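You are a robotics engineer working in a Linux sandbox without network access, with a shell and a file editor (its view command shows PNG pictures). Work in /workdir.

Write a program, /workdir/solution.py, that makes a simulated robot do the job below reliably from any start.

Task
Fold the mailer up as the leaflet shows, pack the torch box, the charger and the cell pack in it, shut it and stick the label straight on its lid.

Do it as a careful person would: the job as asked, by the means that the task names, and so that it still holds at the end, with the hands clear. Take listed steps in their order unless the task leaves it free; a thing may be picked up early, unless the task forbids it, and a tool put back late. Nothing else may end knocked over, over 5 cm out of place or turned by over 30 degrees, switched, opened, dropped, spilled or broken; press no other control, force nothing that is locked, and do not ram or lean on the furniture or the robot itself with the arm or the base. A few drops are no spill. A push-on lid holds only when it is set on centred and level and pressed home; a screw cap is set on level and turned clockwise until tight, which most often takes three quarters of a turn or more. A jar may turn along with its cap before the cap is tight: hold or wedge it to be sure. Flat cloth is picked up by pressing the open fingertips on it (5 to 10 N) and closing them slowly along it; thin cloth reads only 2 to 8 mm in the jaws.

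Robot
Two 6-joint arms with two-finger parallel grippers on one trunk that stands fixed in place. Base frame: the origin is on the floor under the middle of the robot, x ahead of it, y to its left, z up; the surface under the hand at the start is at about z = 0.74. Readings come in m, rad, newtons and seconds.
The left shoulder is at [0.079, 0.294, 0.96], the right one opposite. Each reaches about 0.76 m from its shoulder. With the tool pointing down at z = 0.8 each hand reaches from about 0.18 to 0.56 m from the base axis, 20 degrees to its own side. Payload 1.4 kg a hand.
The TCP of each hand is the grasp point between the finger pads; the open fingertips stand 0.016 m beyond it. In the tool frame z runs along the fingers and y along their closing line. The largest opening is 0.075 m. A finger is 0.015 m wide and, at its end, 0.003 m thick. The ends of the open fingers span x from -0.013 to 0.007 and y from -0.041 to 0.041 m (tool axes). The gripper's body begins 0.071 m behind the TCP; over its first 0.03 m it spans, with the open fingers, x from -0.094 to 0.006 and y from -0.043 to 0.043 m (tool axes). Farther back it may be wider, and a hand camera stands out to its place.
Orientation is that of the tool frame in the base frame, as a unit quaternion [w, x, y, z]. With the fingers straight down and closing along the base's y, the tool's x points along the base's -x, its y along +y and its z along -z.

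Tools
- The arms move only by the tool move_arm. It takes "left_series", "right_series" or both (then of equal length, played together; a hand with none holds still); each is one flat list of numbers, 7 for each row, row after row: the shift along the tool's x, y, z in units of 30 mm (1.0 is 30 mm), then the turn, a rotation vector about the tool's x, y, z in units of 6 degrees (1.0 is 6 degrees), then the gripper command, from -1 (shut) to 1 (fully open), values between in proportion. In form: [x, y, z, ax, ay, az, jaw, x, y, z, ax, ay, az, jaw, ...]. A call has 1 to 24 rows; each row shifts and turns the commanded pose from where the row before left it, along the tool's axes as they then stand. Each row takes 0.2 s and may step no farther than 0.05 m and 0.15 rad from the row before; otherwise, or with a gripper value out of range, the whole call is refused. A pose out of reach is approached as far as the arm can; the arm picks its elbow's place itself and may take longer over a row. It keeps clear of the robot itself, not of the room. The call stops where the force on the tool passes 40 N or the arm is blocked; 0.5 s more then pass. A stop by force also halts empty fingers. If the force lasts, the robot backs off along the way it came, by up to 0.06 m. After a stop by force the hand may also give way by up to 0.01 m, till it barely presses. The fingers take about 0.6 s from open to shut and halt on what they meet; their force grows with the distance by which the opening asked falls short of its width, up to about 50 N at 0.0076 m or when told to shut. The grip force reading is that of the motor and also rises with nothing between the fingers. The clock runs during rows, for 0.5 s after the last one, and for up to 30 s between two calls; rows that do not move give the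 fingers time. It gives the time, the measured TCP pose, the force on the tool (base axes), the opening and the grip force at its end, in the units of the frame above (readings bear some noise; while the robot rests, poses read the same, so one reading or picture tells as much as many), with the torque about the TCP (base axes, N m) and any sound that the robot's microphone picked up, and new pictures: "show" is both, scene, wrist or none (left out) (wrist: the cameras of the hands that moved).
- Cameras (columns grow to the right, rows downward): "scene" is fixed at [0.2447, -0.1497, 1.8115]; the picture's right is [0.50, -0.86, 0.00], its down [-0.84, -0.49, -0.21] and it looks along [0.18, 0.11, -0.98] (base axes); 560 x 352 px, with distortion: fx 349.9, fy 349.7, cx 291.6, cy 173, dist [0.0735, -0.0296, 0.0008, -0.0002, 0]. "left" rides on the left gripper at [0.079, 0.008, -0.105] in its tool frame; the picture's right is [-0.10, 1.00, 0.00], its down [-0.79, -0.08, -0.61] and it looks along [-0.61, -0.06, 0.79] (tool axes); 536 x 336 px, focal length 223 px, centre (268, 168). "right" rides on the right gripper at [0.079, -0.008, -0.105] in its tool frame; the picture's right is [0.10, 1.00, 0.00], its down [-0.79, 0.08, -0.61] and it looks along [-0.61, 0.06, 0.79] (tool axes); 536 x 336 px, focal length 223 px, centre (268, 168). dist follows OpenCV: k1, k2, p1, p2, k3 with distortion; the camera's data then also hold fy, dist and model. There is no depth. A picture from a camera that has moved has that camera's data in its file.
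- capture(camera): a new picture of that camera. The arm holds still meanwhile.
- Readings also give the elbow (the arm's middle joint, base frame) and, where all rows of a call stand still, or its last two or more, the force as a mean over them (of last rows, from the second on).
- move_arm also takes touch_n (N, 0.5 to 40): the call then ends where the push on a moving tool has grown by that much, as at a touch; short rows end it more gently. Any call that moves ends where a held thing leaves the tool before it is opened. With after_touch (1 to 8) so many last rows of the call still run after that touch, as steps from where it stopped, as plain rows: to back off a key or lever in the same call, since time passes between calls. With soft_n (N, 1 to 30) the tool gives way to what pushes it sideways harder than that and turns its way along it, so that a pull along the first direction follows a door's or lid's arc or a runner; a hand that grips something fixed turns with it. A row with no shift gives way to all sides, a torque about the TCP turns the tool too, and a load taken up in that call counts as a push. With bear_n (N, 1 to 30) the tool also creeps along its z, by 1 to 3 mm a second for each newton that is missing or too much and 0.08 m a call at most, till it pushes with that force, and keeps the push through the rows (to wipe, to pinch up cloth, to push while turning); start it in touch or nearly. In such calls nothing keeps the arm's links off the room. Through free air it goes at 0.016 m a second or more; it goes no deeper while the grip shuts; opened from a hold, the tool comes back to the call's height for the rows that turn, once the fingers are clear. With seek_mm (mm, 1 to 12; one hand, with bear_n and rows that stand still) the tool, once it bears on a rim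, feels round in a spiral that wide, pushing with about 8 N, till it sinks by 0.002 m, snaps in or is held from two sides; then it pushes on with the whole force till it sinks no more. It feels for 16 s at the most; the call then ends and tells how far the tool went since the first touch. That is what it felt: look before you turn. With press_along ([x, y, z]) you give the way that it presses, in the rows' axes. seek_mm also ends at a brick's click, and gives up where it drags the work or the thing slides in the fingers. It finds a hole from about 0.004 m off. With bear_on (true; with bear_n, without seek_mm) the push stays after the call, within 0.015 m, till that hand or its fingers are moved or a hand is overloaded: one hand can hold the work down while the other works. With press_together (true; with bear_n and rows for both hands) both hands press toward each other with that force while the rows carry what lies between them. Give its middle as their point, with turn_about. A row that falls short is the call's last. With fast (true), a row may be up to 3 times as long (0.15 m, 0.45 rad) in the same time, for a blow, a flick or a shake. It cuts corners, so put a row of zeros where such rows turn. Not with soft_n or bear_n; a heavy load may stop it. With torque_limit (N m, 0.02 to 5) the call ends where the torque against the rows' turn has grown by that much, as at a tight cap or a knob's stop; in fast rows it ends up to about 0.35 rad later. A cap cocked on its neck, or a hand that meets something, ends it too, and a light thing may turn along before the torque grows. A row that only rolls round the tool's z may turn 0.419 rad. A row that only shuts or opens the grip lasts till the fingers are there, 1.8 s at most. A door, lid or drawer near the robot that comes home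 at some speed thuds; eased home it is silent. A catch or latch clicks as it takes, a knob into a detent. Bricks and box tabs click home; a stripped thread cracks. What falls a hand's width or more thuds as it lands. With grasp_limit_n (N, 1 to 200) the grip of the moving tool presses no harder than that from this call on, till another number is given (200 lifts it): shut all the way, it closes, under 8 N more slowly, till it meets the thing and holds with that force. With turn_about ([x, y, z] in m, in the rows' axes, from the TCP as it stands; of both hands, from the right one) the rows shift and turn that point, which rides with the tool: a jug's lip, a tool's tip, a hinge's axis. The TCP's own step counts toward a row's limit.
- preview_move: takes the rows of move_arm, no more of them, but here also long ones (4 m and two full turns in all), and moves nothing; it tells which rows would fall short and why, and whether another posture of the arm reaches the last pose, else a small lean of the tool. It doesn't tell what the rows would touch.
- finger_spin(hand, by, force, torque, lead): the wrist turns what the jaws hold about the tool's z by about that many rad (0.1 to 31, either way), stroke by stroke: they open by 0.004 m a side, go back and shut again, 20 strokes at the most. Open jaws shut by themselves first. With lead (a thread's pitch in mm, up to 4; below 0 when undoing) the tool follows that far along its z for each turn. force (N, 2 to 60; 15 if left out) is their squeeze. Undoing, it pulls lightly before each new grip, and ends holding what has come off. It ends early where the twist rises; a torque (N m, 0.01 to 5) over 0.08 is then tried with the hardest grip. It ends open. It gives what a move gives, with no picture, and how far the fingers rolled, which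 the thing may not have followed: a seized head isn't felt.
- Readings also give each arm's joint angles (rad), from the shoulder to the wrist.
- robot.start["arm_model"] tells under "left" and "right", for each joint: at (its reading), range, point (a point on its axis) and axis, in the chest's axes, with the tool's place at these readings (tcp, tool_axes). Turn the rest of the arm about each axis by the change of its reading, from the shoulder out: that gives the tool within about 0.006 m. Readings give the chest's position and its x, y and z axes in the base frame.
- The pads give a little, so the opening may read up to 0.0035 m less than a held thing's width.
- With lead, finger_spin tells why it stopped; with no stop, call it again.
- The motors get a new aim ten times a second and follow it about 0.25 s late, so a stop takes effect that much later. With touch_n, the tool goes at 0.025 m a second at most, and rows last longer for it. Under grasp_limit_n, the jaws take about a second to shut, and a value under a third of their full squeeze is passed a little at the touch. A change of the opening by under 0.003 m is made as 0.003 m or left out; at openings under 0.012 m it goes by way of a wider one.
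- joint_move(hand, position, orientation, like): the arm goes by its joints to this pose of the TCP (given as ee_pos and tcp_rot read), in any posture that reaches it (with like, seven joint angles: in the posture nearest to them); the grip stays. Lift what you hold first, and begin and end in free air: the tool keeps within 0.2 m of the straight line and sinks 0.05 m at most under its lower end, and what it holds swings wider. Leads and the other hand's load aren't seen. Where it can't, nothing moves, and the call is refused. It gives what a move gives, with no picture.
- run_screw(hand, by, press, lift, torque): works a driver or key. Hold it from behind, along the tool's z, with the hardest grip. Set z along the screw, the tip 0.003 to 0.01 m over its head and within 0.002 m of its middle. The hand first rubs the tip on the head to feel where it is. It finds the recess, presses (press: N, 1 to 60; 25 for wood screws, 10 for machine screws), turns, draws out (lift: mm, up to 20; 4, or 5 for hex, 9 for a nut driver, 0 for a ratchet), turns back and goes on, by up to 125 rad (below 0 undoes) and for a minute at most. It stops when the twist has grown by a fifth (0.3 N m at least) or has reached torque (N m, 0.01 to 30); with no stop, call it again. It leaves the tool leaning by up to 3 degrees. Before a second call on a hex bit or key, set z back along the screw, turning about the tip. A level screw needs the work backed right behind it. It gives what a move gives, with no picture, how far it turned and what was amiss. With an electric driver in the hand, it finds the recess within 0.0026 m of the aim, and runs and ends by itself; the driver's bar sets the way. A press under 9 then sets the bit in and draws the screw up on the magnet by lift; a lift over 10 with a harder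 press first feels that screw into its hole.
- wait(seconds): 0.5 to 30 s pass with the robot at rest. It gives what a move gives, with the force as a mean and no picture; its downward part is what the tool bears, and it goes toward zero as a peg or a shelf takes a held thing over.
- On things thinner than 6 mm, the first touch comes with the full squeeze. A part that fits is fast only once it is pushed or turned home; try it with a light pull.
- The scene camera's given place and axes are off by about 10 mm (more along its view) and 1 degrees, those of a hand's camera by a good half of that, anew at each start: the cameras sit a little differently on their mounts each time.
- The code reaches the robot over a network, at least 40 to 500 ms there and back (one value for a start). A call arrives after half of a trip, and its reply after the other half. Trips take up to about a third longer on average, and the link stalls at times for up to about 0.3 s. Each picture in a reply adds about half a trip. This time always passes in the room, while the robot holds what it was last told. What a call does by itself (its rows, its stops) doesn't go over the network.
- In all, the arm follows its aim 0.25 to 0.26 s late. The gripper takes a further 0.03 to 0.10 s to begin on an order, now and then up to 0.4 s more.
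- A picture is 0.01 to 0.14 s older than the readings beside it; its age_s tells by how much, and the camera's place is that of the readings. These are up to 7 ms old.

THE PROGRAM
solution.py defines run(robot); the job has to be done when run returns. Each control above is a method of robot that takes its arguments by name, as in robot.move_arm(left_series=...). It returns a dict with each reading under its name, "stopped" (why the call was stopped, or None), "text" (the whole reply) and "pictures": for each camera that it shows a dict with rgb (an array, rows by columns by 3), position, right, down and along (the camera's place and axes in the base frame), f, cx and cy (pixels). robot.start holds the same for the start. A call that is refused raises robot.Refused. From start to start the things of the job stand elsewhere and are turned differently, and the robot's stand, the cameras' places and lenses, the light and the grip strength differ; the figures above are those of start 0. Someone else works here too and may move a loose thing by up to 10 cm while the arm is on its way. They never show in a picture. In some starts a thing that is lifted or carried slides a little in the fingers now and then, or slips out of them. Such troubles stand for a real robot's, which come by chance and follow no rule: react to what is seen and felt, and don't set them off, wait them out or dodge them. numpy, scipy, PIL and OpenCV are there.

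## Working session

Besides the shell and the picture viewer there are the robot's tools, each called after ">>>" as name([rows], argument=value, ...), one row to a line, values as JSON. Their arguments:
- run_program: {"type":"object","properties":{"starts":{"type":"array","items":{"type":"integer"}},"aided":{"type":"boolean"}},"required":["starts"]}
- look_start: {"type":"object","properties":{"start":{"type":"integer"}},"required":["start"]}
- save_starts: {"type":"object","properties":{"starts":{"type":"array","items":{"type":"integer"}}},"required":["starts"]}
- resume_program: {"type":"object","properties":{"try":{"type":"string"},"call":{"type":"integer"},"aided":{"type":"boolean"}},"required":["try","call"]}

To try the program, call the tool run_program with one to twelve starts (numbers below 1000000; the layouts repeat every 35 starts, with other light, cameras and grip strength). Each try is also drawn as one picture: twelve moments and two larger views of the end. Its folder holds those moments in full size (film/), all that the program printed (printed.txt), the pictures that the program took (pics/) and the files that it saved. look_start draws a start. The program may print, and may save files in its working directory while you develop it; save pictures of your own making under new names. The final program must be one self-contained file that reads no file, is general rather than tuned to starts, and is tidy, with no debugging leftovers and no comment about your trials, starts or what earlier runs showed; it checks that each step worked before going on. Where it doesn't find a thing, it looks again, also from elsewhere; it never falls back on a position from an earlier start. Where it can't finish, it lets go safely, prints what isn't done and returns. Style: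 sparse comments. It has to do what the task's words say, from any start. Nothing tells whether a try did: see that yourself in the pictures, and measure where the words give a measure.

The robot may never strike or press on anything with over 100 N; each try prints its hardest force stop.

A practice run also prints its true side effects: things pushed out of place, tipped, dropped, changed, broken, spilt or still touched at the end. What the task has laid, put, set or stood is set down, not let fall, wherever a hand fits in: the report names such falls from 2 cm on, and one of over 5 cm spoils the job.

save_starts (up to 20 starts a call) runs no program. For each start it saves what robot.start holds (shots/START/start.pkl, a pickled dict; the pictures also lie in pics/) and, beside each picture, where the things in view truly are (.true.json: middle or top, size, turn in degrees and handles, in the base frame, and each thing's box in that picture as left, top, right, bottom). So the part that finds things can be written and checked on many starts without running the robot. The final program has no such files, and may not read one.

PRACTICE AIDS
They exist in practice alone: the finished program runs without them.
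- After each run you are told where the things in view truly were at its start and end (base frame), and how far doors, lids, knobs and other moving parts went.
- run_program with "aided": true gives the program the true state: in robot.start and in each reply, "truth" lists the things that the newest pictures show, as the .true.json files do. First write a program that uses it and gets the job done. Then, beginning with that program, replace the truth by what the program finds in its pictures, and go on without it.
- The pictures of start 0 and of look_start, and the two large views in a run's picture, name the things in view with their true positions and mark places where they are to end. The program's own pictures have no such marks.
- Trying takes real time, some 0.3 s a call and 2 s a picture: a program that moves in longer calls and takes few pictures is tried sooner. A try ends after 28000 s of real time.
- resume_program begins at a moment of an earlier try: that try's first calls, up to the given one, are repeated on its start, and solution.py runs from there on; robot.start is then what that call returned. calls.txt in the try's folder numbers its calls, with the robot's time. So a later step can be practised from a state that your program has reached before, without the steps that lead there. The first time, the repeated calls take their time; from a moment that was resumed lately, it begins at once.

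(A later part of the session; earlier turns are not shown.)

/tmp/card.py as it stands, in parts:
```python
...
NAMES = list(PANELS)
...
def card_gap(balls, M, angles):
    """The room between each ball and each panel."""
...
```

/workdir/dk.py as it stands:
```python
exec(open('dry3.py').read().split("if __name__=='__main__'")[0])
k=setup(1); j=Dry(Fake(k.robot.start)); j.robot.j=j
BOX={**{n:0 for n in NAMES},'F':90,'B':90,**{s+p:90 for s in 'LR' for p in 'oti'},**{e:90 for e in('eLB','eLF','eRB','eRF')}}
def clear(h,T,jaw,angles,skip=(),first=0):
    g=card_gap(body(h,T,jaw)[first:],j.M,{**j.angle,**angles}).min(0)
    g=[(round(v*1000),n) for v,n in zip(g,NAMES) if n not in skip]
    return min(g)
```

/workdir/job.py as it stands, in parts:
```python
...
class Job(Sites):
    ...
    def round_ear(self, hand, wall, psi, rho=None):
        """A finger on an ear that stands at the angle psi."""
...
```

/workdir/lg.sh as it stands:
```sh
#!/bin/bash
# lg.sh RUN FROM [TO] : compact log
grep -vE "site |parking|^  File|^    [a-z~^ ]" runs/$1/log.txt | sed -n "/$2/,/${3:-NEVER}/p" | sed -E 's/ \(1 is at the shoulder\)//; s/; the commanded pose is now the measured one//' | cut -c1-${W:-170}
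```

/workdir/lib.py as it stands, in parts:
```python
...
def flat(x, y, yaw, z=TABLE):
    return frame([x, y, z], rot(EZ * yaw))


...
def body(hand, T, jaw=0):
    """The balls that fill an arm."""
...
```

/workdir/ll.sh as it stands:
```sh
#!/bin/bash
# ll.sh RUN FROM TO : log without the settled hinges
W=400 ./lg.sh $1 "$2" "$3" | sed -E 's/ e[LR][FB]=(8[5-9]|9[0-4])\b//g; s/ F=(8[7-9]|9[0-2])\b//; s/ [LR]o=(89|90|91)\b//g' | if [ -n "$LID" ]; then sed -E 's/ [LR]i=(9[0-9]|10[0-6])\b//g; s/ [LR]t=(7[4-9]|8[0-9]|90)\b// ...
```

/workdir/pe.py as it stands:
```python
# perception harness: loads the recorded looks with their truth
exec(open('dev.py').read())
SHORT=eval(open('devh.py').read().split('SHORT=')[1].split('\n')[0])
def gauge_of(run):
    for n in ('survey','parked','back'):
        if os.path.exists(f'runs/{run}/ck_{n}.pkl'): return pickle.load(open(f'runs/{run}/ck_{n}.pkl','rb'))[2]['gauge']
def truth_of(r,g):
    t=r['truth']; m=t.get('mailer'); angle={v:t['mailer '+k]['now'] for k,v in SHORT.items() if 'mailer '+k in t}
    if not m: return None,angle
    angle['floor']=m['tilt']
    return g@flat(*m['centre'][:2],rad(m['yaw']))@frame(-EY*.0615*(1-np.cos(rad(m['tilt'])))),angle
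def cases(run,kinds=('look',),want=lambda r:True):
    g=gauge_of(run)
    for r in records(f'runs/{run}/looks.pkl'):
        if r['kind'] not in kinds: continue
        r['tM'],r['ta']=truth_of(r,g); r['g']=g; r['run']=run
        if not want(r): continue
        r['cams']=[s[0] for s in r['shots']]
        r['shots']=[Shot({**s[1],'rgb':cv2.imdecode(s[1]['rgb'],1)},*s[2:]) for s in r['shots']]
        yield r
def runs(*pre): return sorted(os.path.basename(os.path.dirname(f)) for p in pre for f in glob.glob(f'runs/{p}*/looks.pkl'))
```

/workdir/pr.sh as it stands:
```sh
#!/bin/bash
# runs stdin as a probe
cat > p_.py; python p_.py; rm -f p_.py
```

View /workdir/runs/105_start30/film.png

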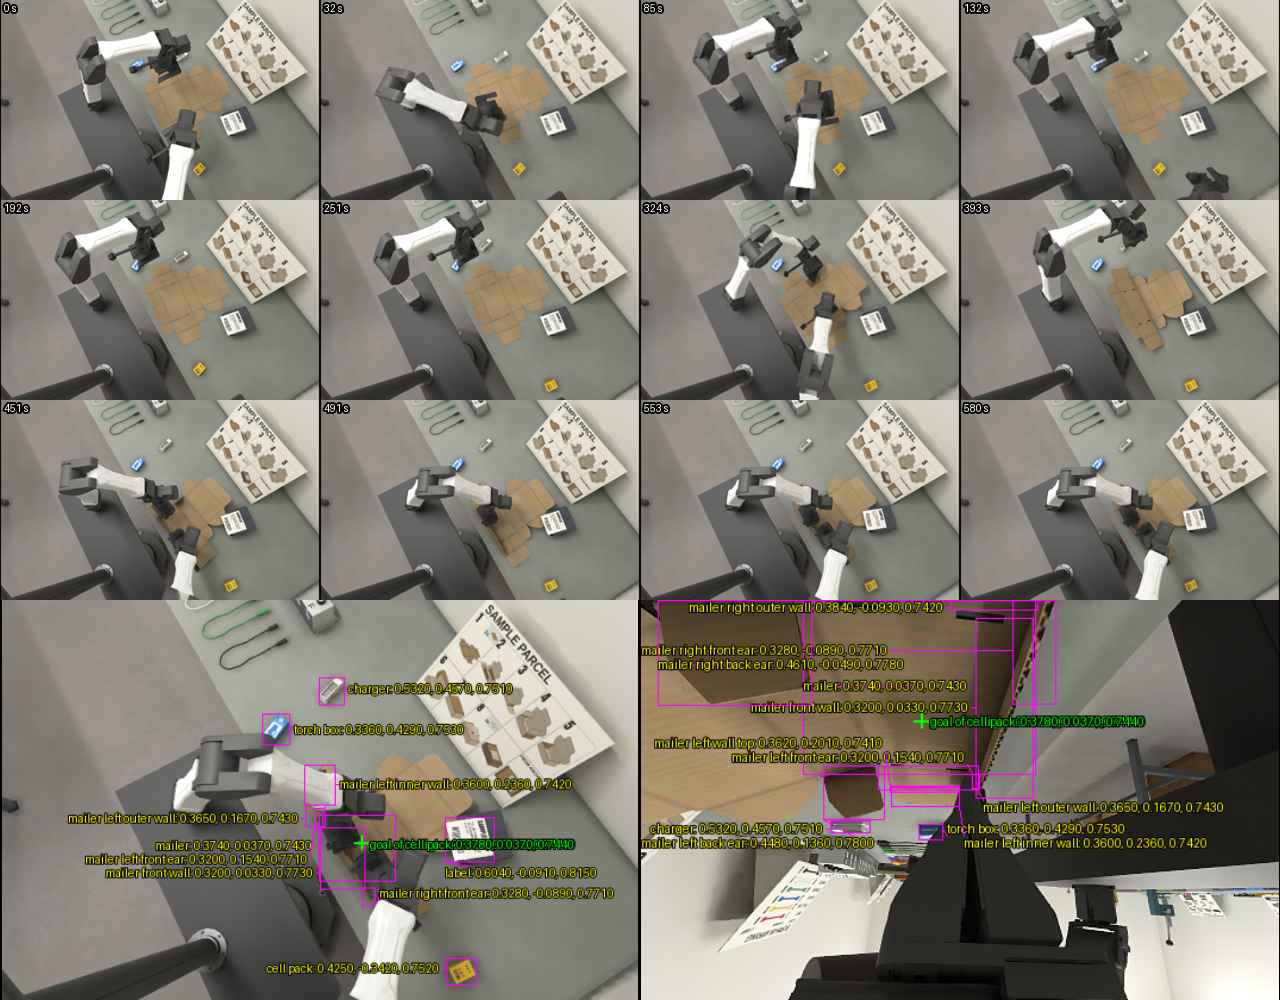

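```bash
cd /workdir && ./pr.sh <<'E'
exec(open('dk.py').read())
j.M=flat(.38,.05,-np.pi/2)
for B in (35,42,48,55,62,68):
    j.angle={n:0 for n in NAMES}; j.angle.update(B=B,F=90)
    out=[]
    for psi in (-18,-5,10,25,40,55,70,90,110,140,184):
        T=j.round_ear(L,'B',psi)
        g=card_gap(body(L,T,0),j.M,{**j.angle}).min(0); b=body(L,T,0)
        out.append('%d/%d/%d'%(g[NAMES.index('wL')]*1000,g[NAMES.index('lid')]*1000,(b[4:,2]-b[4:,3]).min()*1000-743))
    print(B,*out)
E
grep -n "EAR_TURNS" -r opt*.py | head -3; cat opt3.py | head -40
```

```text
35 20/47/7 22/50/6 24/50/15 25/50/24 33/50/31 43/50/37 48/50/41 52/50/43 53/50/40 51/43/30 46/32/4
42 24/50/7 24/51/9 22/49/17 22/48/24 27/48/31 38/48/36 45/49/40 50/49/41 51/49/39 50/42/29 43/30/7
48 29/52/7 25/51/10 23/49/17 19/48/24 23/47/30 31/46/35 41/46/38 47/46/40 50/48/38 49/41/29 40/27/8
55 39/55/7 31/52/12 26/50/18 20/47/24 19/46/29 22/45/33 34/44/36 43/43/37 46/45/36 47/40/28 37/24/10
62 47/56/10 42/55/14 33/51/19 25/48/24 19/46/28 24/45/31 30/43/33 35/40/34 44/42/33 45/38/26 35/22/12
68 49/58/12 45/56/15 38/53/19 29/49/23 21/47/26 24/45/29 29/44/30 29/39/31 42/40/30 43/36/25 33/20/13
import sys; a=sys.argv; sys.argv=['x']; __name__='x'; exec(open('opt2.py').read()); label=a[1]
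states,sites=CASES[label]
K=[-18,25,70,105,140,180]
X=vec([72,14,-50],[58,42,-50],[48,48,-35],[28,48,2],[18,42,22],[15,30,35 if label=='free' else 44])
def turn(X,psi): return tuple(np.interp(psi,K,c) for c in X.T)
PS=np.array([-18,0,25,48,70,88,105,122,140,160,180])
def at(X,psi,detail=False):
    st=[s for s in states if psi>100 or s[0]>45]
    if detail: return min((score(*s,turn(X,psi),psi,20,42,sites),score(*s,tuple(int(v) for v in turn(X,psi)),psi,20,42,sites,detail=True)) for s in (st[0],st[-1]))[1]
    return min(score(*s,turn(X,psi),psi,20,42,sites) for s in (st[0],st[-1]))
def cost(X,ps): return sum(max(0,.022-at(X,p))**2 for p in ps)+2e-9*(np.diff(X,axis=0)**2).sum()
for step in (12,8,5,3):
  for _ in range(2):
    for i in range(len(K)):
        ps=PS[(PS>K[max(i-1,0)]-(i==0))&(PS<K[min(i+1,len(K)-1)]+(i==len(K)-1))]
        c=cost(X,ps)
        for j in range(3):
            for s in (-step,step):
                Y=X.copy(); Y[i,j]+=s; d=cost(Y,ps)
                if d<c: X,c=Y,d; break
print(label,X.astype(int).tolist())
for p in PS: print(at(X,p,True))
```

```bash
cd /workdir && cat mont.py | head -20; ls runs/105_start31/pics | grep -E "^(20[3-9]|21[0-9]|220)" | grep png | tr '\n' ' '; sed -n '208,212p' runs/105_start31/calls.txt | cut -c1-200; ls runs/105_start31/film; cat res.py
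```

```text
import sys,cv2,numpy as np,glob
# usage: mont.py out scale cols files...   (wrist pictures are turned by 180 deg)
out,s,c=sys.argv[1],float(sys.argv[2]),int(sys.argv[3]); fs=sys.argv[4:]
ims=[]
for f in fs:
    im=cv2.imread(f)
    if f.endswith(('left.png','right.png')): im=im[::-1,::-1]
    im=cv2.resize(im,None,fx=s,fy=s,interpolation=cv2.INTER_CUBIC if s>1 else cv2.INTER_AREA)
    cv2.putText(im,f.split('/')[-1][:-4],(3,14),0,.5,(0,0,255),1)
    ims.append(im)
H=max(i.shape[0] for i in ims);W=max(i.shape[1] for i in ims)
ims=[cv2.copyMakeBorder(i,0,H-i.shape[0],0,W-i.shape[1],0) for i in ims]
while len(ims)%c: ims.append(ims[0]*0)
cv2.imwrite(out,np.vstack([np.hstack(ims[i:i+c]) for i in range(0,len(ims),c)]))
212_scene.png 213_left.png 219_scene.png 220_left.png 208 351.6 s move_arm
209 353.9 s move_arm
210 358.9 s move_arm
211 362.1 s move_arm
212 362.2 s capture
00_0s.png
01_22s.png
02_55s.png
03_92s.png
04_120s.png
05_144s.png
06_176s.png
07_215s.png
08_266s.png
09_343s.png
10_362s.png
11_396s.png
# res.py TRY NAME -> resume.py holds the checkpoint; prints the call number
import sys,pickle,base64,zlib
raw=open(f'runs/{sys.argv[1]}/ck_{sys.argv[2]}.pkl','rb').read()
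print('call',pickle.loads(raw)[1]); open('resume.py','w').write('\nRESUME = %r\n'%base64.b64encode(zlib.compress(raw)))
```

```bash
cd /workdir && ./pr.sh <<'E'
exec(open('pe.py').read())
ims=[]
for run,calls in (('105_start31',(207,213)),('105_start4',(314,321))):
  for r in cases(run):
    if r['call'] in calls:
        for c,s in zip(r['cams'],r['shots']):
            if c!='left':
                im=np.uint8(np.clip(s.rgb-1,0,255))[...,::-1]
                ims.append(cv2.resize(im if c=='scene' else im[::-1,::-1],(480,300)))
cv2.imwrite('v/a.png',np.vstack([np.hstack(ims[i:i+4]) for i in (0,4)]))
E
```

```text
(no output)
```

View /workdir/v/a.png

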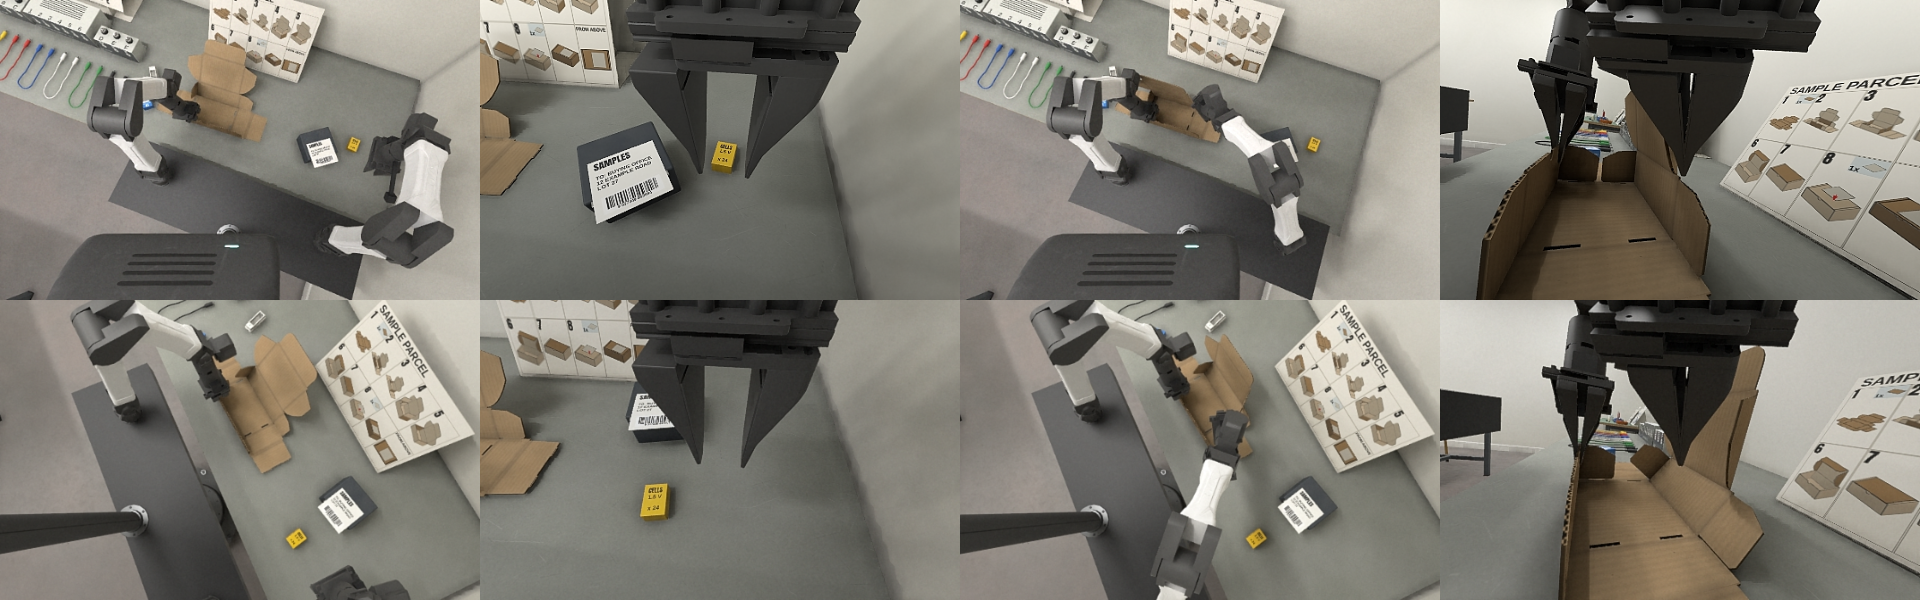

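```bash
cd /workdir && ./pr.sh <<'E'
import glob,re,collections
tot=collections.Counter(); bad=collections.defaultdict(list)
for f in sorted(glob.glob('runs/105_*/log.txt')):
    L=open(f).read().split('\n'); s=f.split('start')[1].split('/')[0]; stage=''; nv=0
    for i,l in enumerate(L):
        if l.startswith('=='): stage=l.split()[1]
        if ' vee ' in l: nv+=1
        if nv>0: break
        if l.startswith('   look'):
            nxt=next((x for x in L[i+1:] if x.startswith('#')),'# end').split()[1]
            key=(stage,nxt); tot[key]+=1
            if L[i+1].startswith('   OVERRIDE'):
                m=re.search(r'#(\d+) q([\d.]+)/(\d+)(?: dM (\S+) (\S+) (\S+))?(.*)',l)
                big=[w for w in m[7].split() if abs(int(re.search(r'[+-]\d+',w)[0]))>10]
                dm=max(abs(float(m[4])),abs(float(m[5])),2*abs(float(m[6]))) if m[4] else -1
                bad[key].append('%s#%s q%s%s %s'%(s,m[1],m[2][1:],' M%.0f'%dm if dm>5 else '',''.join(big)))
for k in tot: print(k,tot[k],len(bad[k]),'; '.join(bad[k])[:420])
E
```

```text
('parked', 'lag') 105 19 11#81 q.06 M46 ; 11#98 q.12 M23 ; 11#102 q.07 M45 ; 11#108 q.08 M64 ; 12#56 q.06 M44 ; 17#85 q.03 M56 ; 2#74 q.08 M26 ; 2#79 q.04 M56 ; 4#113 q.06 M82 ; 4#183 q.08 M54 ; 4#187 q.05 M74 ; 6#122 q.03 M42 ; 6#145 q.09 M40 ; 6#151 q.07 M53 ; 6#168 q.06 M51 ; 6#185 q.12 M34 ; 6#205 q.07 M55 ; 6#209 q.04 M90 ; 6#226 q.31 M16 
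('parked', 'slid') 31 0 
('parked', 'pin') 24 0 
('parked', 'ear') 12 0 
('parked', 'raised') 12 0 
('parked', 'back') 12 0 
('back', 'over') 12 0 
('back', 'front') 12 0 
('front', 'off') 55 12 12#161 q.75 eLB+40; 30#219 q.75 eLF+20; 30#250 q.59 eLF+11eRB+88; 30#272 q.68 eLF+12eRF+87; 30#279 q.71 eRF+87; 30#285 q.71 eRF+87; 31#213 q.29 eRB+89wR-32; 31#220 q.30 eRB+61wR-20; 31#228 q.32 eRB+61; 4#321 q.34 eRB+88wR-54; 4#328 q.54 ; 4#335 q.55 
('front', 'carried') 13 2 30#236 q.81 eLF+36; 30#242 q.69 
('ears', 'carried') 10 1 4#342 q.61 B+23lid-32
('ears', 'palm') 11 4 17#241 q.55 ; 21#216 q.55 ; 4#352 q.44 B+12wR+28; 4#366 q.30 
('upright', 'up') 13 4 2#279 q.65 Li-64Lt-32; 21#281 q.73 Li-59Lt-30; 21#334 q.74 Li-59Lt-29; 21#387 q.69 Li-62Lt-34
('upright', 'locked') 13 4 2#268 q.52 Li+27Lt+42Lo+39; 21#270 q.72 Li+30Lt+42Lo+39; 21#323 q.73 Li+29Lt+41Lo+38; 21#376 q.72 Li+30Lt+40Lo+37
('left', 'carried') 9 3 10#235 q.81 eRF+14; 2#312 q.86 eRF+13; 9#255 q.82 eRF+12
('left', 'up') 9 0 
('left', 'locked') 9 4 17#305 q.52 ; 2#336 q.57 ; 6#452 q.58 ; 7#287 q.59 
('right', 'carried') 9 0 
('right', 'found') 9 0 
('right', 'put') 25 0 
('packed', 'hold') 8 0 
('packed', 'grip') 24 0 
('packed', 'wing') 32 0 
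('packed', 'tuck') 8 0 
('packed', 'vee') 8 8 10#436 q.80 tuck+38; 11#511 q.62 tuck+61; 12#455 q.61 tuck+59; 17#472 q.86 tuck+57; 2#505 q.71 tuck+61; 21#643 q.70 tuck+51; 6#619 q.70 tuck+52; 7#451 q.75 tuck+52
('ears', 'ear') 6 0 
('ears', 'F') 1 0 
('ears', 'off') 1 0 
('ears', 'end') 1 0 
```

```bash
cd /workdir && C=135 ./ll.sh 105_start21 "== upright" "== left" | sed -E 's/ w([0-9]+)\.[0-9] \|/ w\1 |/; s/ \([0-9]+ -?[0-9]+ -?[0-9]+\)$//' | grep -v "^   !" | awk 'NR<=32 || /locked|look/' | head -48; echo; C=135 ./ll.sh 105_start2 "== upright" "== left" | sed -E 's/ w([0-9]+)\.[0-9] \|/ w\1 |/; s/ \([0-9]+ -?[0-9]+ -?[0-9]+\)$//' | grep -v "^   !" | head -22
```

```text
== upright #217 t=353 real=1066 cpu=35
#220 eased l tip -119 27 135 F 0 2 -0 w0 | B=90 wL=-2 floor=2
#223 tilted l tip -261 17 13 F 1 -0 0 w0 | Ro=6 B=88 floor=6
#224 in l tip -207 16 11 F -1 -1 -0 w0 | Ro=6 B=88 floor=6
   look #228 q0.82/202 dM 0 1 -0.3
#228 up l tip -163 24 63 F -1 -2 2 w69 | Li=5 Lt=6 Lo=61 wL=-2
#229 62 70 0 l tip -124 21 67 F -2 1 3 w70 | Li=5 Lt=5 Lo=83 wL=-2
#230 62 70 0 l tip -83 18 73 F -4 0 1 w70 | Li=13 Lt=30 wL=-2
#231 45 62 0 l tip -77 19 60 F -3 1 -0 w62 | Li=13 Lt=61 wL=-2
#232 25 55 -0.1221 l tip -73 15 42 F -2 1 4 w55 | Li=48 Lt=65 wL=-2
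#233 10 48 -1.154 l tip -75 15 23 F -2 -0 4 w47 | Li=73 Lt=66 B=87
#234 0 38 -3.08 l tip -80 16 17 F -5 -4 8 w38 | Li=85 Lt=66 B=87
#235 0 27 -4 l tip -87 19 18 F -3 -3 6 w26 | Li=96 Lt=66 B=87
#237 pinch 25 l tip -96 22 19 F -1 -2 2 w8 | Li=113 Lt=67 B=87
#238 palm 8 l tip -96 21 17 F -0 -2 14 w8 | Li=114 Lt=66 B=87
#239 palm 16 l tip -95 20 16 F -2 -4 22 w8 | Li=113 Lt=67 B=87
#240 palm 22 l tip -96 17 11 F -2 -3 27 w8 | =
#241 palm 27 l tip -97 13 7 F -1 -3 30 w8 | Li=113 Lt=67 B=87
#242 again l tip -90 23 17 F 1 1 12 w32 | Li=98 Lt=64 B=87
#243 pinch 25 l tip -94 25 20 F -1 0 -0 w8 | Li=111 Lt=69 B=87
#244 palm 8 l tip -95 24 18 F 0 0 12 w8 | =
#245 palm 16 l tip -94 23 16 F -2 -2 20 w8 | =
#246 palm 22 l tip -95 21 13 F -2 -2 26 w8 | =
#247 palm 27 l tip -97 16 8 F -1 0 27 w8 | =
#248 again l tip -91 22 17 F 1 2 11 w31 | Li=98 Lt=66 B=87
#249 pinch 25 l tip -95 24 19 F -1 0 1 w8 | Li=111 Lt=69 B=87
#250 palm 8 l tip -95 23 17 F -2 -3 12 w8 | =
#251 palm 16 l tip -95 22 16 F -3 -3 20 w8 | =
#252 palm 22 l tip -96 20 14 F -2 -3 25 w8 | =
#253 palm 27 l tip -97 15 8 F -1 -1 28 w8 | =
#254 again l tip -91 22 16 F 1 1 10 w31 | Li=97 Lt=66 B=87
#255 pinch 25 l tip -94 24 19 F -1 -1 2 w8 | Li=111 Lt=69 B=87
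   look #270 q0.72/137 dM 0 3 -0.5 Li+30 Lt+42 Lo+39
#270 locked 0 | Li=68 Lt=40 Lo=52 wL=-2
   look #281 q0.73/186 dM -1 3 -0.2 Li-59 Lt-30
   look #323 q0.73/143 dM 0 2 -0.6 Li+29 Lt+41 Lo+38
#323 locked 0 | Li=69 Lt=41 Lo=52 wL=-2
   look #334 q0.74/191 dM -1 3 -0.9 Li-59 Lt-29 eRF-5
   look #376 q0.72/142 dM -1 3 -0.9 Li+30 Lt+40 Lo+37
#376 locked 0 | Li=69 Lt=42 Lo=52 wL=-2
   look #387 q0.69/180 dM 0 5 -1.0 Li-62 Lt-34 B+5 eRF-5
   look #413 q0.75/139 dM 0 2 -0.1 Lo+6
#413 locked 2 | Li=99 Lt=80 B=84 wL=-2

== upright #215 t=382 real=1116 cpu=33
#218 eased l tip -119 22 130 F -0 2 -1 w0 | B=92 wL=-2
#221 tilted l tip -261 15 14 F 6 -5 2 w0 | Ro=7 B=92 floor=7
#222 in l tip -205 14 10 F -4 3 -1 w0 | Ro=7 B=92 floor=7
   look #226 q0.72/125 dM 2 1 0.0 eRB+6
#226 up l tip -164 19 63 F 0 -2 2 w69 | Li=4 Lt=5 Lo=61 B=92 wL=-2
#227 62 70 0 l tip -123 17 64 F -3 1 0 w69 | Li=4 Lt=5 Lo=86 B=92 wL=-4
#228 62 70 0 l tip -85 16 70 F -6 -0 0 w70 | Li=15 Lt=32 Ro=2 B=92 wL=-6 floor=2
#229 45 62 0 l tip -78 18 62 F -6 -0 3 w62 | Li=32 Lt=40 B=92 wL=-4
#230 25 55 0.3494 l tip -74 18 46 F -5 2 5 w54 | Li=64 Lt=45 B=92 wL=-3
#231 10 48 0.0503 l tip -75 17 26 F -4 2 2 w47 | Li=91 Lt=45 B=92 wL=-3
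#232 0 38 -1.258 l tip -83 15 17 F -5 -2 10 w38 | Li=103 Lt=51 B=91
#233 0 27 -2.239 l tip -86 17 18 F 0 -4 8 w26 | Li=106 Lt=55 B=91
#235 pinch 25 l tip -96 17 18 F 0 -5 6 w8 | Li=120 Lt=59 B=91
#236 palm 8 l tip -96 16 17 F 0 -8 23 w8 | =
#237 palm 16 l tip -95 13 14 F 0 -5 28 w8 | Li=120 Lt=60 B=91
#238 palm 22 l tip -96 11 11 F 0 -5 30 w8 | =
#239 palm 27 l tip -95 8 9 F -0 -4 36 w8 | =
#240 again l tip -92 18 16 F 1 0 17 w32 | Li=102 Lt=61 B=91
#241 pinch 25 l tip -95 20 18 F -1 -2 1 w9 | Li=113 Lt=67 B=91
#242 palm 8 l tip -95 19 17 F -1 -4 18 w9 | =
#243 palm 16 l tip -95 18 16 F -0 -2 24 w9 | =
```

```bash
cd /workdir && for s in 12 7 11; do C=135 ./ll.sh 105_start$s "== upright" "== left" | sed -E 's/ w([0-9]+)\.[0-9] \|/ w\1 |/; s/ \([0-9]+ -?[0-9]+ -?[0-9]+\)$//' | grep -vE "^   |tilted| in l" | head -20; done
```

```text
== upright #216 t=347 real=1028 cpu=35
#218 eased l tip -118 22 131 F 1 2 -1 w0 | B=92 wL=-2 floor=2
#226 up l tip -161 26 62 F -0 0 2 w70 | Li=4 Lt=5 Lo=63 wL=-2
#227 62 70 0 l tip -124 22 65 F -2 1 -1 w70 | Li=4 Lt=5 Lo=85 wL=-4
#228 62 70 0 l tip -85 21 72 F -5 0 1 w70 | Li=14 Lt=30 wL=-5
#229 45 62 0 l tip -79 22 62 F -5 1 3 w61 | Li=16 Lt=56 wL=-4
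#230 25 55 0.2722 l tip -74 21 45 F -3 1 3 w55 | Li=42 Lt=66 wL=-3
#231 10 48 -0.2476 l tip -76 14 20 F -3 -1 4 w46 | Li=75 Lt=66 B=91
#232 0 38 -2.668 l tip -81 15 16 F -5 -3 12 w36 | Li=86 Lt=67 B=91
#233 0 27 -3.97 l tip -88 18 18 F -2 -2 6 w25 | Li=96 Lt=68 B=91
#235 pinch 25 l tip -98 21 19 F -1 -2 6 w8 | Li=112 Lt=68 B=91
#236 palm 8 l tip -96 19 16 F 0 -3 14 w8 | =
#237 palm 16 l tip -95 18 14 F -1 -3 23 w8 | =
#238 palm 22 l tip -96 16 10 F -1 -5 27 w8 | =
#239 palm 27 l tip -97 11 5 F -0 -2 28 w8 | =
#240 again l tip -89 19 14 F 1 1 12 w31 | Li=87 Lt=74 Lo=88 B=91
#241 pinch 25 l tip -96 22 19 F -2 -1 4 w8 | Li=110 Lt=70 B=91
#242 palm 8 l tip -95 20 16 F -2 -3 16 w8 | =
#243 palm 16 l tip -94 19 14 F -2 -1 22 w8 | Li=109 Lt=71 B=91
#244 palm 22 l tip -94 17 12 F -2 -2 25 w8 | Li=108 Lt=72 B=91
== upright #221 t=410 real=1182 cpu=34
#224 eased l tip -118 24 133 F 0 1 -1 w0 | B=92 wL=-2 floor=2
#232 up l tip -162 27 63 F -1 -0 2 w70 | Li=5 Lt=6 Lo=62 B=92 wL=-2
#233 62 70 0 l tip -122 20 68 F -2 2 -2 w70 | Li=5 Lt=5 Lo=84 B=92 wL=-3
#234 62 70 0 l tip -82 17 73 F -3 -2 1 w70 | Li=15 Lt=28 B=92 wL=-5
#235 45 62 0 l tip -76 18 61 F -4 -0 2 w61 | Li=15 Lt=54 B=92 wL=-4
#236 25 55 0.1937 l tip -73 16 44 F -3 2 4 w54 | Li=42 Lt=66 B=91 wL=-3
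#237 10 48 -0.5143 l tip -74 13 21 F -2 1 3 w46 | Li=69 Lt=70 B=91
#238 0 38 -2.716 l tip -80 12 14 F -4 -5 9 w37 | Li=80 Lt=73 B=91
#239 0 27 -4 l tip -87 15 14 F -0 -2 8 w25 | Li=91 Lt=73 B=91
#241 pinch 25 l tip -92 16 16 F 0 -2 2 w8 | Li=110 Lt=70 B=91
#242 palm 8 l tip -93 16 14 F 1 -3 15 w8 | Li=110 Lt=70 B=91
#243 palm 16 l tip -93 15 14 F -1 -4 23 w8 | Li=109 Lt=71 B=91
#244 palm 22 l tip -95 13 9 F -0 -3 27 w8 | Li=108 Lt=72 B=91
#245 palm 27 l tip -97 10 7 F 1 -4 32 w8 | Li=106 Lt=74 B=91
#246 again l tip -95 16 13 F 0 1 15 w31 | Li=98 Lt=81 B=91
#247 pinch 25 l tip -92 17 14 F 0 -0 -0 w9 | Li=95 Lt=86 B=91
#248 palm 8 l tip -92 16 13 F -1 -2 13 w9 | =
#252 locked 2 | Li=94 Lt=85 B=91 wL=-2
#252 l tip -96 24 86 F 0 0 -1 w34 | =
== upright #275 t=418 real=1193 cpu=39
#278 eased l tip -118 25 130 F -1 2 -0 w0 | B=92 wL=-2
#285 up l tip -160 21 63 F 1 -1 -2 w69 | Li=5 Lt=5 Lo=64 B=92 wL=-2
#286 62 70 0 l tip -122 15 64 F -1 1 0 w69 | Li=4 Lt=5 Lo=85 B=92 wL=-4
#287 62 70 0 l tip -84 13 70 F -5 1 0 w69 | Li=18 Lt=27 B=92 wL=-6
#288 45 62 0 l tip -78 16 61 F -4 0 2 w61 | Li=43 Lt=30 B=92 wL=-5
#289 25 55 0.1304 l tip -74 17 46 F -5 3 3 w54 | Li=78 Lt=31 B=92 wL=-3
#290 10 48 -0.2026 l tip -75 13 24 F -1 2 4 w46 | Li=108 Lt=30 B=92
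#291 0 38 -1.988 l tip -83 12 18 F -4 -6 14 w38 | Li=113 Lt=40 B=92
#292 0 27 -2.836 l tip -87 13 18 F -0 -4 14 w25 | Li=118 Lt=43 B=92
#294 pinch 25 l tip -96 15 19 F 0 -2 3 w8 | Li=122 Lt=57 B=91
#295 palm 8 l tip -95 14 17 F 1 -9 24 w8 | Li=120 Lt=59 B=91
#296 palm 16 l tip -95 12 13 F -1 -6 29 w8 | Li=120 Lt=60 B=91
#297 palm 22 l tip -96 10 10 F 0 -8 33 w8 | Li=119 Lt=60 B=91
#299 palm 27 l tip -95 17 19 F -0 -1 1 w8 | Li=119 Lt=61 B=91
#300 again l tip -89 16 14 F 2 -1 18 w32 | Li=92 Lt=68 Lo=88 B=91
#301 pinch 25 l tip -94 19 17 F -1 -1 6 w8 | Li=111 Lt=69 B=91
#302 palm 8 l tip -94 18 16 F -2 -4 20 w8 | =
#303 palm 16 l tip -94 16 12 F -1 -4 27 w8 | Li=111 Lt=69 B=91
#304 palm 22 l tip -96 11 8 F -1 -3 30 w8 | Li=111 Lt=70 B=91
```

```bash
cd /workdir && f() { W=400 ./lg.sh $1 "$2" "$3" | sed -E 's/ w([0-9]+)\.[0-9] \|/ w\1 |/; s/ \([0-9]+ -?[0-9]+ -?[0-9]+\)$//; s/ w[LR]=-?[0-9]+//g' | grep -E "^#[0-9]+ (0 27|pinch|palm|locked)" | head -$4 | cut -c1-150; }; for s in 105_start10 105_start17 105_start6 105_start21 105_start12; do echo "-- $s L"; f $s "== upright" "== left" 4; done; for s in 105_start21 105_start12 105_start2; do echo "-- $s R"; f $s "== left" "== right" 4; done; ls runs | tail -40 | tr '\n' ' '
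```

```text
-- 105_start10 L
#215 0 27 -4 l tip -88 16 13 F -3 -2 6 w27 | Li=68 Lt=93 Lo=90 B=91 eLF=90 eRF=90 eLB=90 eRB=89
#217 pinch 25 l tip -94 17 17 F -2 -4 3 w9 | Li=110 Lt=70 Lo=90 B=90 eLF=90 eRF=88 eLB=90 eRB=88 floor=2
#218 palm 8 l tip -95 16 15 F -1 -5 16 w8 | Li=109 Lt=71 Lo=90 B=90 eLF=90 eRF=88 eLB=90 eRB=88 floor=2
#219 palm 16 l tip -95 15 13 F -0 -4 23 w8 | Li=105 Lt=75 Lo=90 B=90 eLF=90 eRF=88 eLB=90 eRB=88 floor=2
-- 105_start17 L
#260 0 27 -3.276 l tip -88 12 14 F -3 -2 8 w28 | Li=71 Lt=91 Lo=90 B=91 eLF=90 eRF=91 eLB=91 eRB=90 floor=3
#262 pinch 25 l tip -90 13 16 F 0 -1 5 w23 | Li=79 Lt=87 Lo=89 B=91 eLF=90 eRF=91 eLB=90 eRB=90 floor=3
#263 pinch 35 l tip -90 13 16 F -1 -2 8 w22 | Li=81 Lt=85 Lo=89 B=91 eLF=90 eRF=91 eLB=90 eRB=90 floor=3
#264 pinch 48 l tip -94 13 17 F -1 -2 4 w8 | Li=104 Lt=76 Lo=90 B=91 eLF=90 eRF=91 eLB=90 eRB=90 floor=3
-- 105_start6 L
#406 0 27 -4 l tip -87 18 15 F -3 -0 10 w27 | Li=64 Lt=96 Lo=90 B=90 eLF=90 eRF=90 eLB=90 eRB=89
#408 pinch 25 l tip -91 17 17 F -1 -2 1 w20 | Li=85 Lt=82 Lo=89 B=90 eLF=90 eRF=90 eLB=90 eRB=88
#409 pinch 35 l tip -94 18 18 F -1 -3 10 w13 | Li=105 Lt=70 Lo=90 B=90 eLF=91 eRF=90 eLB=90 eRB=88 floor=2
#410 pinch 48 l tip -94 18 18 F -1 -1 4 w8 | Li=111 Lt=69 Lo=90 B=90 eLF=90 eRF=90 eLB=90 eRB=89 floor=2
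-- 105_start21 L
#235 0 27 -4 l tip -87 19 18 F -3 -3 6 w26 | Li=96 Lt=66 Lo=90 B=87 eLF=90 eRF=89 eLB=90 eRB=90
#237 pinch 25 l tip -96 22 19 F -1 -2 2 w8 | Li=113 Lt=67 Lo=90 B=87 eLF=90 eRF=89 eLB=90 eRB=90
#238 palm 8 l tip -96 21 17 F -0 -2 14 w8 | Li=114 Lt=66 Lo=90 B=87 eLF=90 eRF=89 eLB=90 eRB=90
#239 palm 16 l tip -95 20 16 F -2 -4 22 w8 | Li=113 Lt=67 Lo=90 B=87 eLF=90 eRF=89 eLB=90 eRB=90
-- 105_start12 L
#233 0 27 -3.97 l tip -88 18 18 F -2 -2 6 w25 | Li=96 Lt=68 Lo=90 B=91 eLF=90 eRF=88 eLB=90 eRB=89
#235 pinch 25 l tip -98 21 19 F -1 -2 6 w8 | Li=112 Lt=68 Lo=90 B=91 eLF=90 eRF=88 eLB=90 eRB=89
#236 palm 8 l tip -96 19 16 F 0 -3 14 w8 | =
#237 palm 16 l tip -95 18 14 F -1 -3 23 w8 | =
-- 105_start21 R
#439 0 27 -4 r tip 84 15 15 F 0 -1 8 w28 | Li=101 Lt=80 Lo=90 Ri=64 Rt=96 Ro=90 B=87 eLF=90 eRF=90 eRB=90
#441 pinch 25 r tip 85 17 17 F 0 -1 3 w23 | Li=101 Lt=80 Lo=90 Ri=76 Rt=88 Ro=89 F=90 eLF=90 eRF=90 eRB=90
#442 pinch 35 r tip 90 18 19 F 1 -2 2 w8 | Li=101 Lt=80 Lo=90 Ri=110 Rt=70 Ro=90 F=90 eLF=90 eRF=90 eRB=90
#443 palm 8 r tip 91 18 18 F -1 -2 10 w9 | Li=101 Lt=80 Lo=90 Ri=106 Rt=74 Ro=90 F=90 eLF=90 eRF=90 eRB=90
-- 105_start12 R
#276 0 27 -4 r tip 85 15 13 F 3 -3 5 w28 | Li=100 Lt=80 Lo=90 Ri=62 Rt=98 Ro=90 B=91 eLF=90 eRF=90 eRB=90
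#278 pinch 25 r tip 86 17 15 F -0 -0 3 w22 | Li=100 Lt=80 Lo=90 Ri=80 Rt=86 Ro=89 B=91 eLF=90 eRF=90 eRB=90
#279 pinch 35 r tip 88 17 16 F 2 -2 5 w16 | Li=100 Lt=80 Lo=90 Ri=96 Rt=75 Ro=90 F=91 eLF=90 eRF=90 eRB=90
#280 pinch 48 r tip 91 18 17 F -1 -0 1 w8 | Li=100 Lt=80 Lo=90 Ri=111 Rt=70 Ro=90 F=91 eLF=90 eRF=90 eRB=90
-- 105_start2 R
#327 0 27 -4 r tip 85 16 15 F -4 4 2 w26 | Li=102 Lt=78 Lo=90 Ri=70 Rt=92 Ro=90 F=87 B=91 eLF=90 eRF=90 eRB=90
#329 pinch 25 r tip 88 21 18 F 0 -0 2 w20 | Li=102 Lt=78 Lo=90 Ri=86 Rt=81 Ro=89 F=88 B=91 eLF=90 eRF=90 eRB=90 floor=2
#330 pinch 35 r tip 92 22 19 F -1 2 2 w8 | Li=102 Lt=78 Lo=90 Ri=109 Rt=71 Ro=90 F=87 B=91 eLF=90 eRF=90 eRB=90 floor=2
#331 palm 8 r tip 90 20 16 F 0 -0 10 w9 | Li=102 Lt=78 Lo=90 Ri=107 Rt=73 Ro=90 F=87 B=91 eLF=90 eRF=90 eRB=90 floor=3
101_start7 101_start9 102_start1 102_start17 102_start4 102_start7 102_start9 103_start1 103_start11 103_start12 103_start17 103_start21 103_start4 103_start7 103_start8 103_start9 104_start1 104_start10 104_start11 104_start12 104_start17 104_start2 104_start21 104_start31 104_start4 104_start7 104_start8 104_start9 105_start10 105_start11 105_start12 105_start17 105_start2 105_start21 105_start30 105_start31 105_start4 105_start6 105_start7 105_start9 
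```

```bash
cd /workdir && f() { W=400 ./lg.sh $1 "$2" "$3" | sed -E 's/ w([0-9]+)\.[0-9] \|/ w\1 |/; s/ \([0-9]+ -?[0-9]+ -?[0-9]+\)$//; s/ w[LR]=-?[0-9]+//g' | grep -E "^#[0-9]+ (up|62|45|25|10|0) " | head -$4 | sed -E "$5" | cut -c1-130; }; for s in 105_start10 105_start17 105_start12 105_start11; do echo "-- $s L"; f $s "== upright" "== left" 7 's/ eR.=[0-9]+//g'; done; for s in 105_start12 105_start11; do echo "-- $s R"; f $s "== left" "== right" 7 's/ L[ito]=[0-9]+//g; s/ eL.=[0-9]+//g'; done; for s in 1 8 10 11 12 17 2 21 31 4 7 9; do echo -n "104/$s "; W=400 ./lg.sh 104_start$s "== upright" "== left" | grep -E "^#[0-9]+ 0 27" | head -1 | grep -oE "L[it]=[0-9]+" | tr '\n' ' '; done
```

```text
-- 105_start10 L
#208 up l tip -162 24 63 F -1 -1 0 w69 | Li=4 Lt=5 Lo=62 Ro=2 B=91 eLF=90 eLB=91 floor=2
#209 62 70 0 l tip -122 19 66 F -2 1 -0 w69 | Li=4 Lt=5 Lo=86 Ro=2 B=91 eLF=90 eLB=91 floor=2
#210 62 70 0 l tip -85 18 73 F -5 0 -1 w70 | Li=13 Lt=31 Lo=90 Ro=2 B=91 eLF=90 eLB=91 floor=2
#211 45 62 0 l tip -79 19 59 F -4 2 1 w62 | Li=13 Lt=65 Lo=90 B=91 eLF=91 eLB=91 floor=2
#212 25 55 -0.2514 l tip -76 17 41 F -3 -0 3 w54 | Li=12 Lt=99 Lo=90 B=91 eLF=91 eLB=91
#213 10 48 -1.532 l tip -77 16 26 F -4 -0 4 w46 | Li=36 Lt=99 Lo=90 F=91 B=91 eLF=91 eLB=91
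#214 0 38 -2.785 l tip -82 14 13 F -3 1 5 w37 | Li=54 Lt=99 Lo=90 F=91 B=91 eLF=90 eLB=91
-- 105_start17 L
#253 up l tip -158 26 64 F 1 -1 3 w69 | Li=4 Lt=5 Lo=65 B=92 eLF=90 eLB=92 floor=3
#254 62 70 0 l tip -119 20 70 F -2 -1 -0 w69 | Li=4 Lt=5 Lo=88 B=92 eLF=90 eLB=92 floor=3
#255 62 70 0 l tip -84 19 73 F -7 -1 2 w69 | Li=14 Lt=32 Lo=90 B=92 eLF=91 eLB=92 floor=3
#256 45 62 0 l tip -78 22 64 F -5 -0 2 w62 | Li=15 Lt=58 Lo=90 B=92 eLF=91 eLB=92 floor=3
#257 25 55 0.711 l tip -74 21 47 F -4 3 4 w55 | Li=43 Lt=66 Lo=90 B=91 eLF=90 eLB=92 floor=3
#258 10 48 0.6978 l tip -77 12 21 F -2 1 4 w48 | Li=73 Lt=68 Lo=90 F=89 B=91 eLF=90 eLB=92 floor=3
#259 0 38 -1.482 l tip -82 10 13 F -5 -6 13 w39 | Li=61 Lt=91 Lo=90 F=89 B=91 eLF=90 eLB=90 floor=3
-- 105_start12 L
#226 up l tip -161 26 62 F -0 0 2 w70 | Li=4 Lt=5 Lo=63 eLF=89 eLB=90
#227 62 70 0 l tip -124 22 65 F -2 1 -1 w70 | Li=4 Lt=5 Lo=85 eLF=89 eLB=90
#228 62 70 0 l tip -85 21 72 F -5 0 1 w70 | Li=14 Lt=30 Lo=90 eLF=90 eLB=90
#229 45 62 0 l tip -79 22 62 F -5 1 3 w61 | Li=16 Lt=56 Lo=90 eLF=90 eLB=90
#230 25 55 0.2722 l tip -74 21 45 F -3 1 3 w55 | Li=42 Lt=66 Lo=90 eLF=90 eLB=90
#231 10 48 -0.2476 l tip -76 14 20 F -3 -1 4 w46 | Li=75 Lt=66 Lo=90 B=91 eLF=90 eLB=90
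#232 0 38 -2.668 l tip -81 15 16 F -5 -3 12 w36 | Li=86 Lt=67 Lo=90 B=91 eLF=90 eLB=90
-- 105_start11 L
#285 up l tip -160 21 63 F 1 -1 -2 w69 | Li=5 Lt=5 Lo=64 B=92 eLF=88 eLB=90
#286 62 70 0 l tip -122 15 64 F -1 1 0 w69 | Li=4 Lt=5 Lo=85 B=92 eLF=89 eLB=90
#287 62 70 0 l tip -84 13 70 F -5 1 0 w69 | Li=18 Lt=27 Lo=90 B=92 eLF=90 eLB=90
#288 45 62 0 l tip -78 16 61 F -4 0 2 w61 | Li=43 Lt=30 Lo=90 B=92 eLF=90 eLB=90
#289 25 55 0.1304 l tip -74 17 46 F -5 3 3 w54 | Li=78 Lt=31 Lo=90 B=92 eLF=90 eLB=91
#290 10 48 -0.2026 l tip -75 13 24 F -1 2 4 w46 | Li=108 Lt=30 Lo=90 F=91 B=92 eLF=90 eLB=91
#291 0 38 -1.988 l tip -83 12 18 F -4 -6 14 w38 | Li=113 Lt=40 Lo=90 F=91 B=92 eLF=90 eLB=91
-- 105_start12 R
#269 up r tip 168 11 61 F 1 -1 1 w70 | Ri=5 Rt=6 Ro=58 F=91 eRF=88 eRB=89
#270 62 70 0 r tip 119 18 67 F 1 1 2 w70 | Ri=5 Rt=6 Ro=85 eRF=89 eRB=89
#271 62 70 0 r tip 83 18 76 F 7 -1 1 w70 | Ri=14 Rt=26 Ro=90 eRF=90 eRB=90
#272 45 62 0 r tip 76 17 61 F 4 -1 1 w62 | Ri=13 Rt=57 Ro=90 eRF=90 eRB=90
#273 25 55 0.03867 r tip 72 12 41 F 5 1 3 w54 | Ri=11 Rt=96 Ro=90 eRF=90 eRB=90
#274 10 48 -1.096 r tip 74 11 22 F 2 1 4 w47 | Ri=37 Rt=99 Ro=90 B=91 eRF=90 eRB=90
#275 0 38 -3.104 r tip 80 12 12 F 3 -3 5 w36 | Ri=54 Rt=99 Ro=90 B=91 eRF=90 eRB=90
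-- 105_start11 R
#331 up r tip 167 17 66 F -0 -0 2 w70 | Ri=6 Rt=6 Ro=58 eRF=87 eRB=89
#332 62 70 0 r tip 122 19 69 F 2 -1 1 w70 | Ri=5 Rt=6 Ro=83 eRF=89 eRB=89
#333 62 70 0 r tip 82 19 81 F 6 -2 1 w70 | Ri=13 Rt=28 Ro=90 eRF=90 eRB=90
#334 45 62 0 r tip 74 19 63 F 3 1 1 w62 | Ri=13 Rt=59 Ro=90 eRF=90 eRB=90
#335 25 55 0.4755 r tip 71 13 41 F 1 2 3 w55 | Ri=12 Rt=99 Ro=90 eRF=90 eRB=90
#336 10 48 -0.805 r tip 73 13 20 F 3 -1 4 w46 | Ri=40 Rt=99 Ro=90 B=91 eRF=90 eRB=90
#337 0 38 -3.27 r tip 78 14 15 F 3 1 6 w37 | Ri=53 Rt=99 Ro=90 B=91 eRF=90 eRB=90
104/1 Lt=52 104/8 Li=70 Lt=92 104/10 Lt=57 104/11 Li=96 Lt=66 104/12 Lt=45 104/17 Li=75 Lt=87 104/2 Lt=25 104/21 104/31 104/4 Lt=55 104/7 Li=74 Lt=90 104/9 
```

```bash
cd /workdir && ./pr.sh <<'E'
import glob,re
rows=[]
for f in sorted(glob.glob('runs/10[2345]_*/log.txt')):
    L=open(f).read().split('\n'); st={}
    for i,l in enumerate(L):
        if '|' in l and l.startswith('#'):
            for k,v in re.findall(r'(\w+)=(-?\d+)',l.split('|')[1]): st[k]=(int(v),i)
            m=re.match(r'#\d+ 25 55 \S+ ([lr]) tip (\S+) (\S+) (\S+)',l)
            if m and not re.match(r'#\d+ 25 55',L[i-1]):
                n=m[1].upper(); g=lambda k:('%d'%st[k][0]+('' if i-st[k][1]<6 else '?')) if k in st else '-'
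                rows.append((n,st.get(n+'t',(0,))[0],f[5:-8].replace('_start','/'),'B',g('B'),'F',g('F'),'eB',g('e'+n+'B'),'eF',g('e'+n+'F'),'w',g('w'+n),'v',m[3]))
for r in sorted(rows): print(*r)
E
```

```text
L 8 104/4 B 90 F 89? eB 92 eF 90 w 172 v 23
L 12 104/1 B 92 F 89? eB 92 eF 92 w 126 v 37
L 12 104/12 B 89? F 90? eB 99 eF 99 w 121 v 43
L 13 104/2 B 90 F 92? eB 94 eF 90 w 123 v 32
L 14 104/10 B 92 F 90? eB 96 eF 96 w 135 v 43
L 14 104/17 B 90 F 90? eB 102 eF 102 w 132 v 44
L 14 104/4 B 92? F 89? eB 93 eF 93 w 134 v 39
L 15 104/7 B 87 F 89? eB 104 eF 103 w 130 v 47
L 22 104/12 B 80? F 90? eB 146 eF 105 w 116 v 19
L 29 104/2 B 83 F 67 eB 144 eF 102 w 86 v 16
L 31 105/11 B 92 F 90? eB 91 eF 90 w -3 v 17
L 33 104/10 B 83 F 90? eB 118 eF 104 w 127 v 24
L 40 105/21 B 86 F 92 eB 90? eF 90 w -2 v 6
L 42 105/2 B 91 F 92? eB 90 eF 90 w -2 v 14
L 43 105/21 B 85 F 92 eB 88? eF 90 w -2 v 5
L 45 105/2 B 92 F 92? eB 90 eF 91 w -3 v 18
L 46 104/11 B 84 F 91 eB 90 eF 90 w 11 v 11
L 47 105/21 B 84 F 90 eB 89? eF 90? w -2 v 6
L 63 103/7 B 83? F 92? eB 92 eF 99 w 13 v 15
L 64 104/11 B 84 F 92? eB 91 eF 93 w 11 v 19
L 65 105/21 B 88? F 91? eB 90 eF 90 w -2 v 15
L 66 105/12 B 92? F 91? eB 90 eF 90 w -3 v 21
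L 66 105/17 B 91 F 89? eB 92 eF 90 w -3 v 21
L 66 105/7 B 91 F 90? eB 91 eF 91 w -3 v 16
L 66 105/9 B 92 F 90? eB 91 eF 91 w -3 v 20
L 93 103/9 B 85 F 91? eB 90 eF 90 w 14 v 18
L 94 104/8 B 85 F 90? eB 91 eF 92 w 14 v 16
L 98 103/1 B 86 F 90 eB 90 eF 90 w 14 v 12
L 99 104/1 B 91 F 89? eB 90 eF 90 w 125 v 12
L 99 105/10 B 91 F 91? eB 91 eF 91 w -2 v 17
L 99 105/6 B 90 F 88? eB 90 eF 90 w -2 v 20
R 72 103/7 B 84? F 84 eB 104 eF 104 w - v 17
R 76 104/7 B 83? F 83? eB 105 eF 105 w - v 14
R 77 104/17 B 83? F 83? eB 109 eF 110 w - v 18
R 93 104/1 B 89? F 91? eB 90 eF 90 w - v 15
R 94 105/2 B 91 F 87 eB 90 eF 90 w - v 14
R 94 105/6 B 90 F 87 eB 90 eF 90 w - v 13
R 96 105/12 B 91? F 91 eB 90 eF 90 w - v 12
R 96 105/7 B 91 F 89 eB 90 eF 90 w - v 12
R 98 103/9 B 87 F 90 eB 90 eF 90 w - v 11
R 98 104/8 B 87 F 87 eB 90 eF 90 w - v 10
R 98 105/10 B 90 F 88? eB 90 eF 90 w - v 13
R 99 103/1 B 87 F 88 eB 90 eF 90 w - v 12
R 99 104/11 B 87? F 90 eB 90 eF 90 w - v 14
R 99 105/11 B 91? F 91? eB 90 eF 90 w - v 13
R 99 105/17 B 91? F 89? eB 90 eF 90 w - v 15
R 99 105/21 B 87? F 90 eB 90 eF 90 w - v 12
R 99 105/9 B 91 F 87 eB 90 eF 90 w - v 12
```

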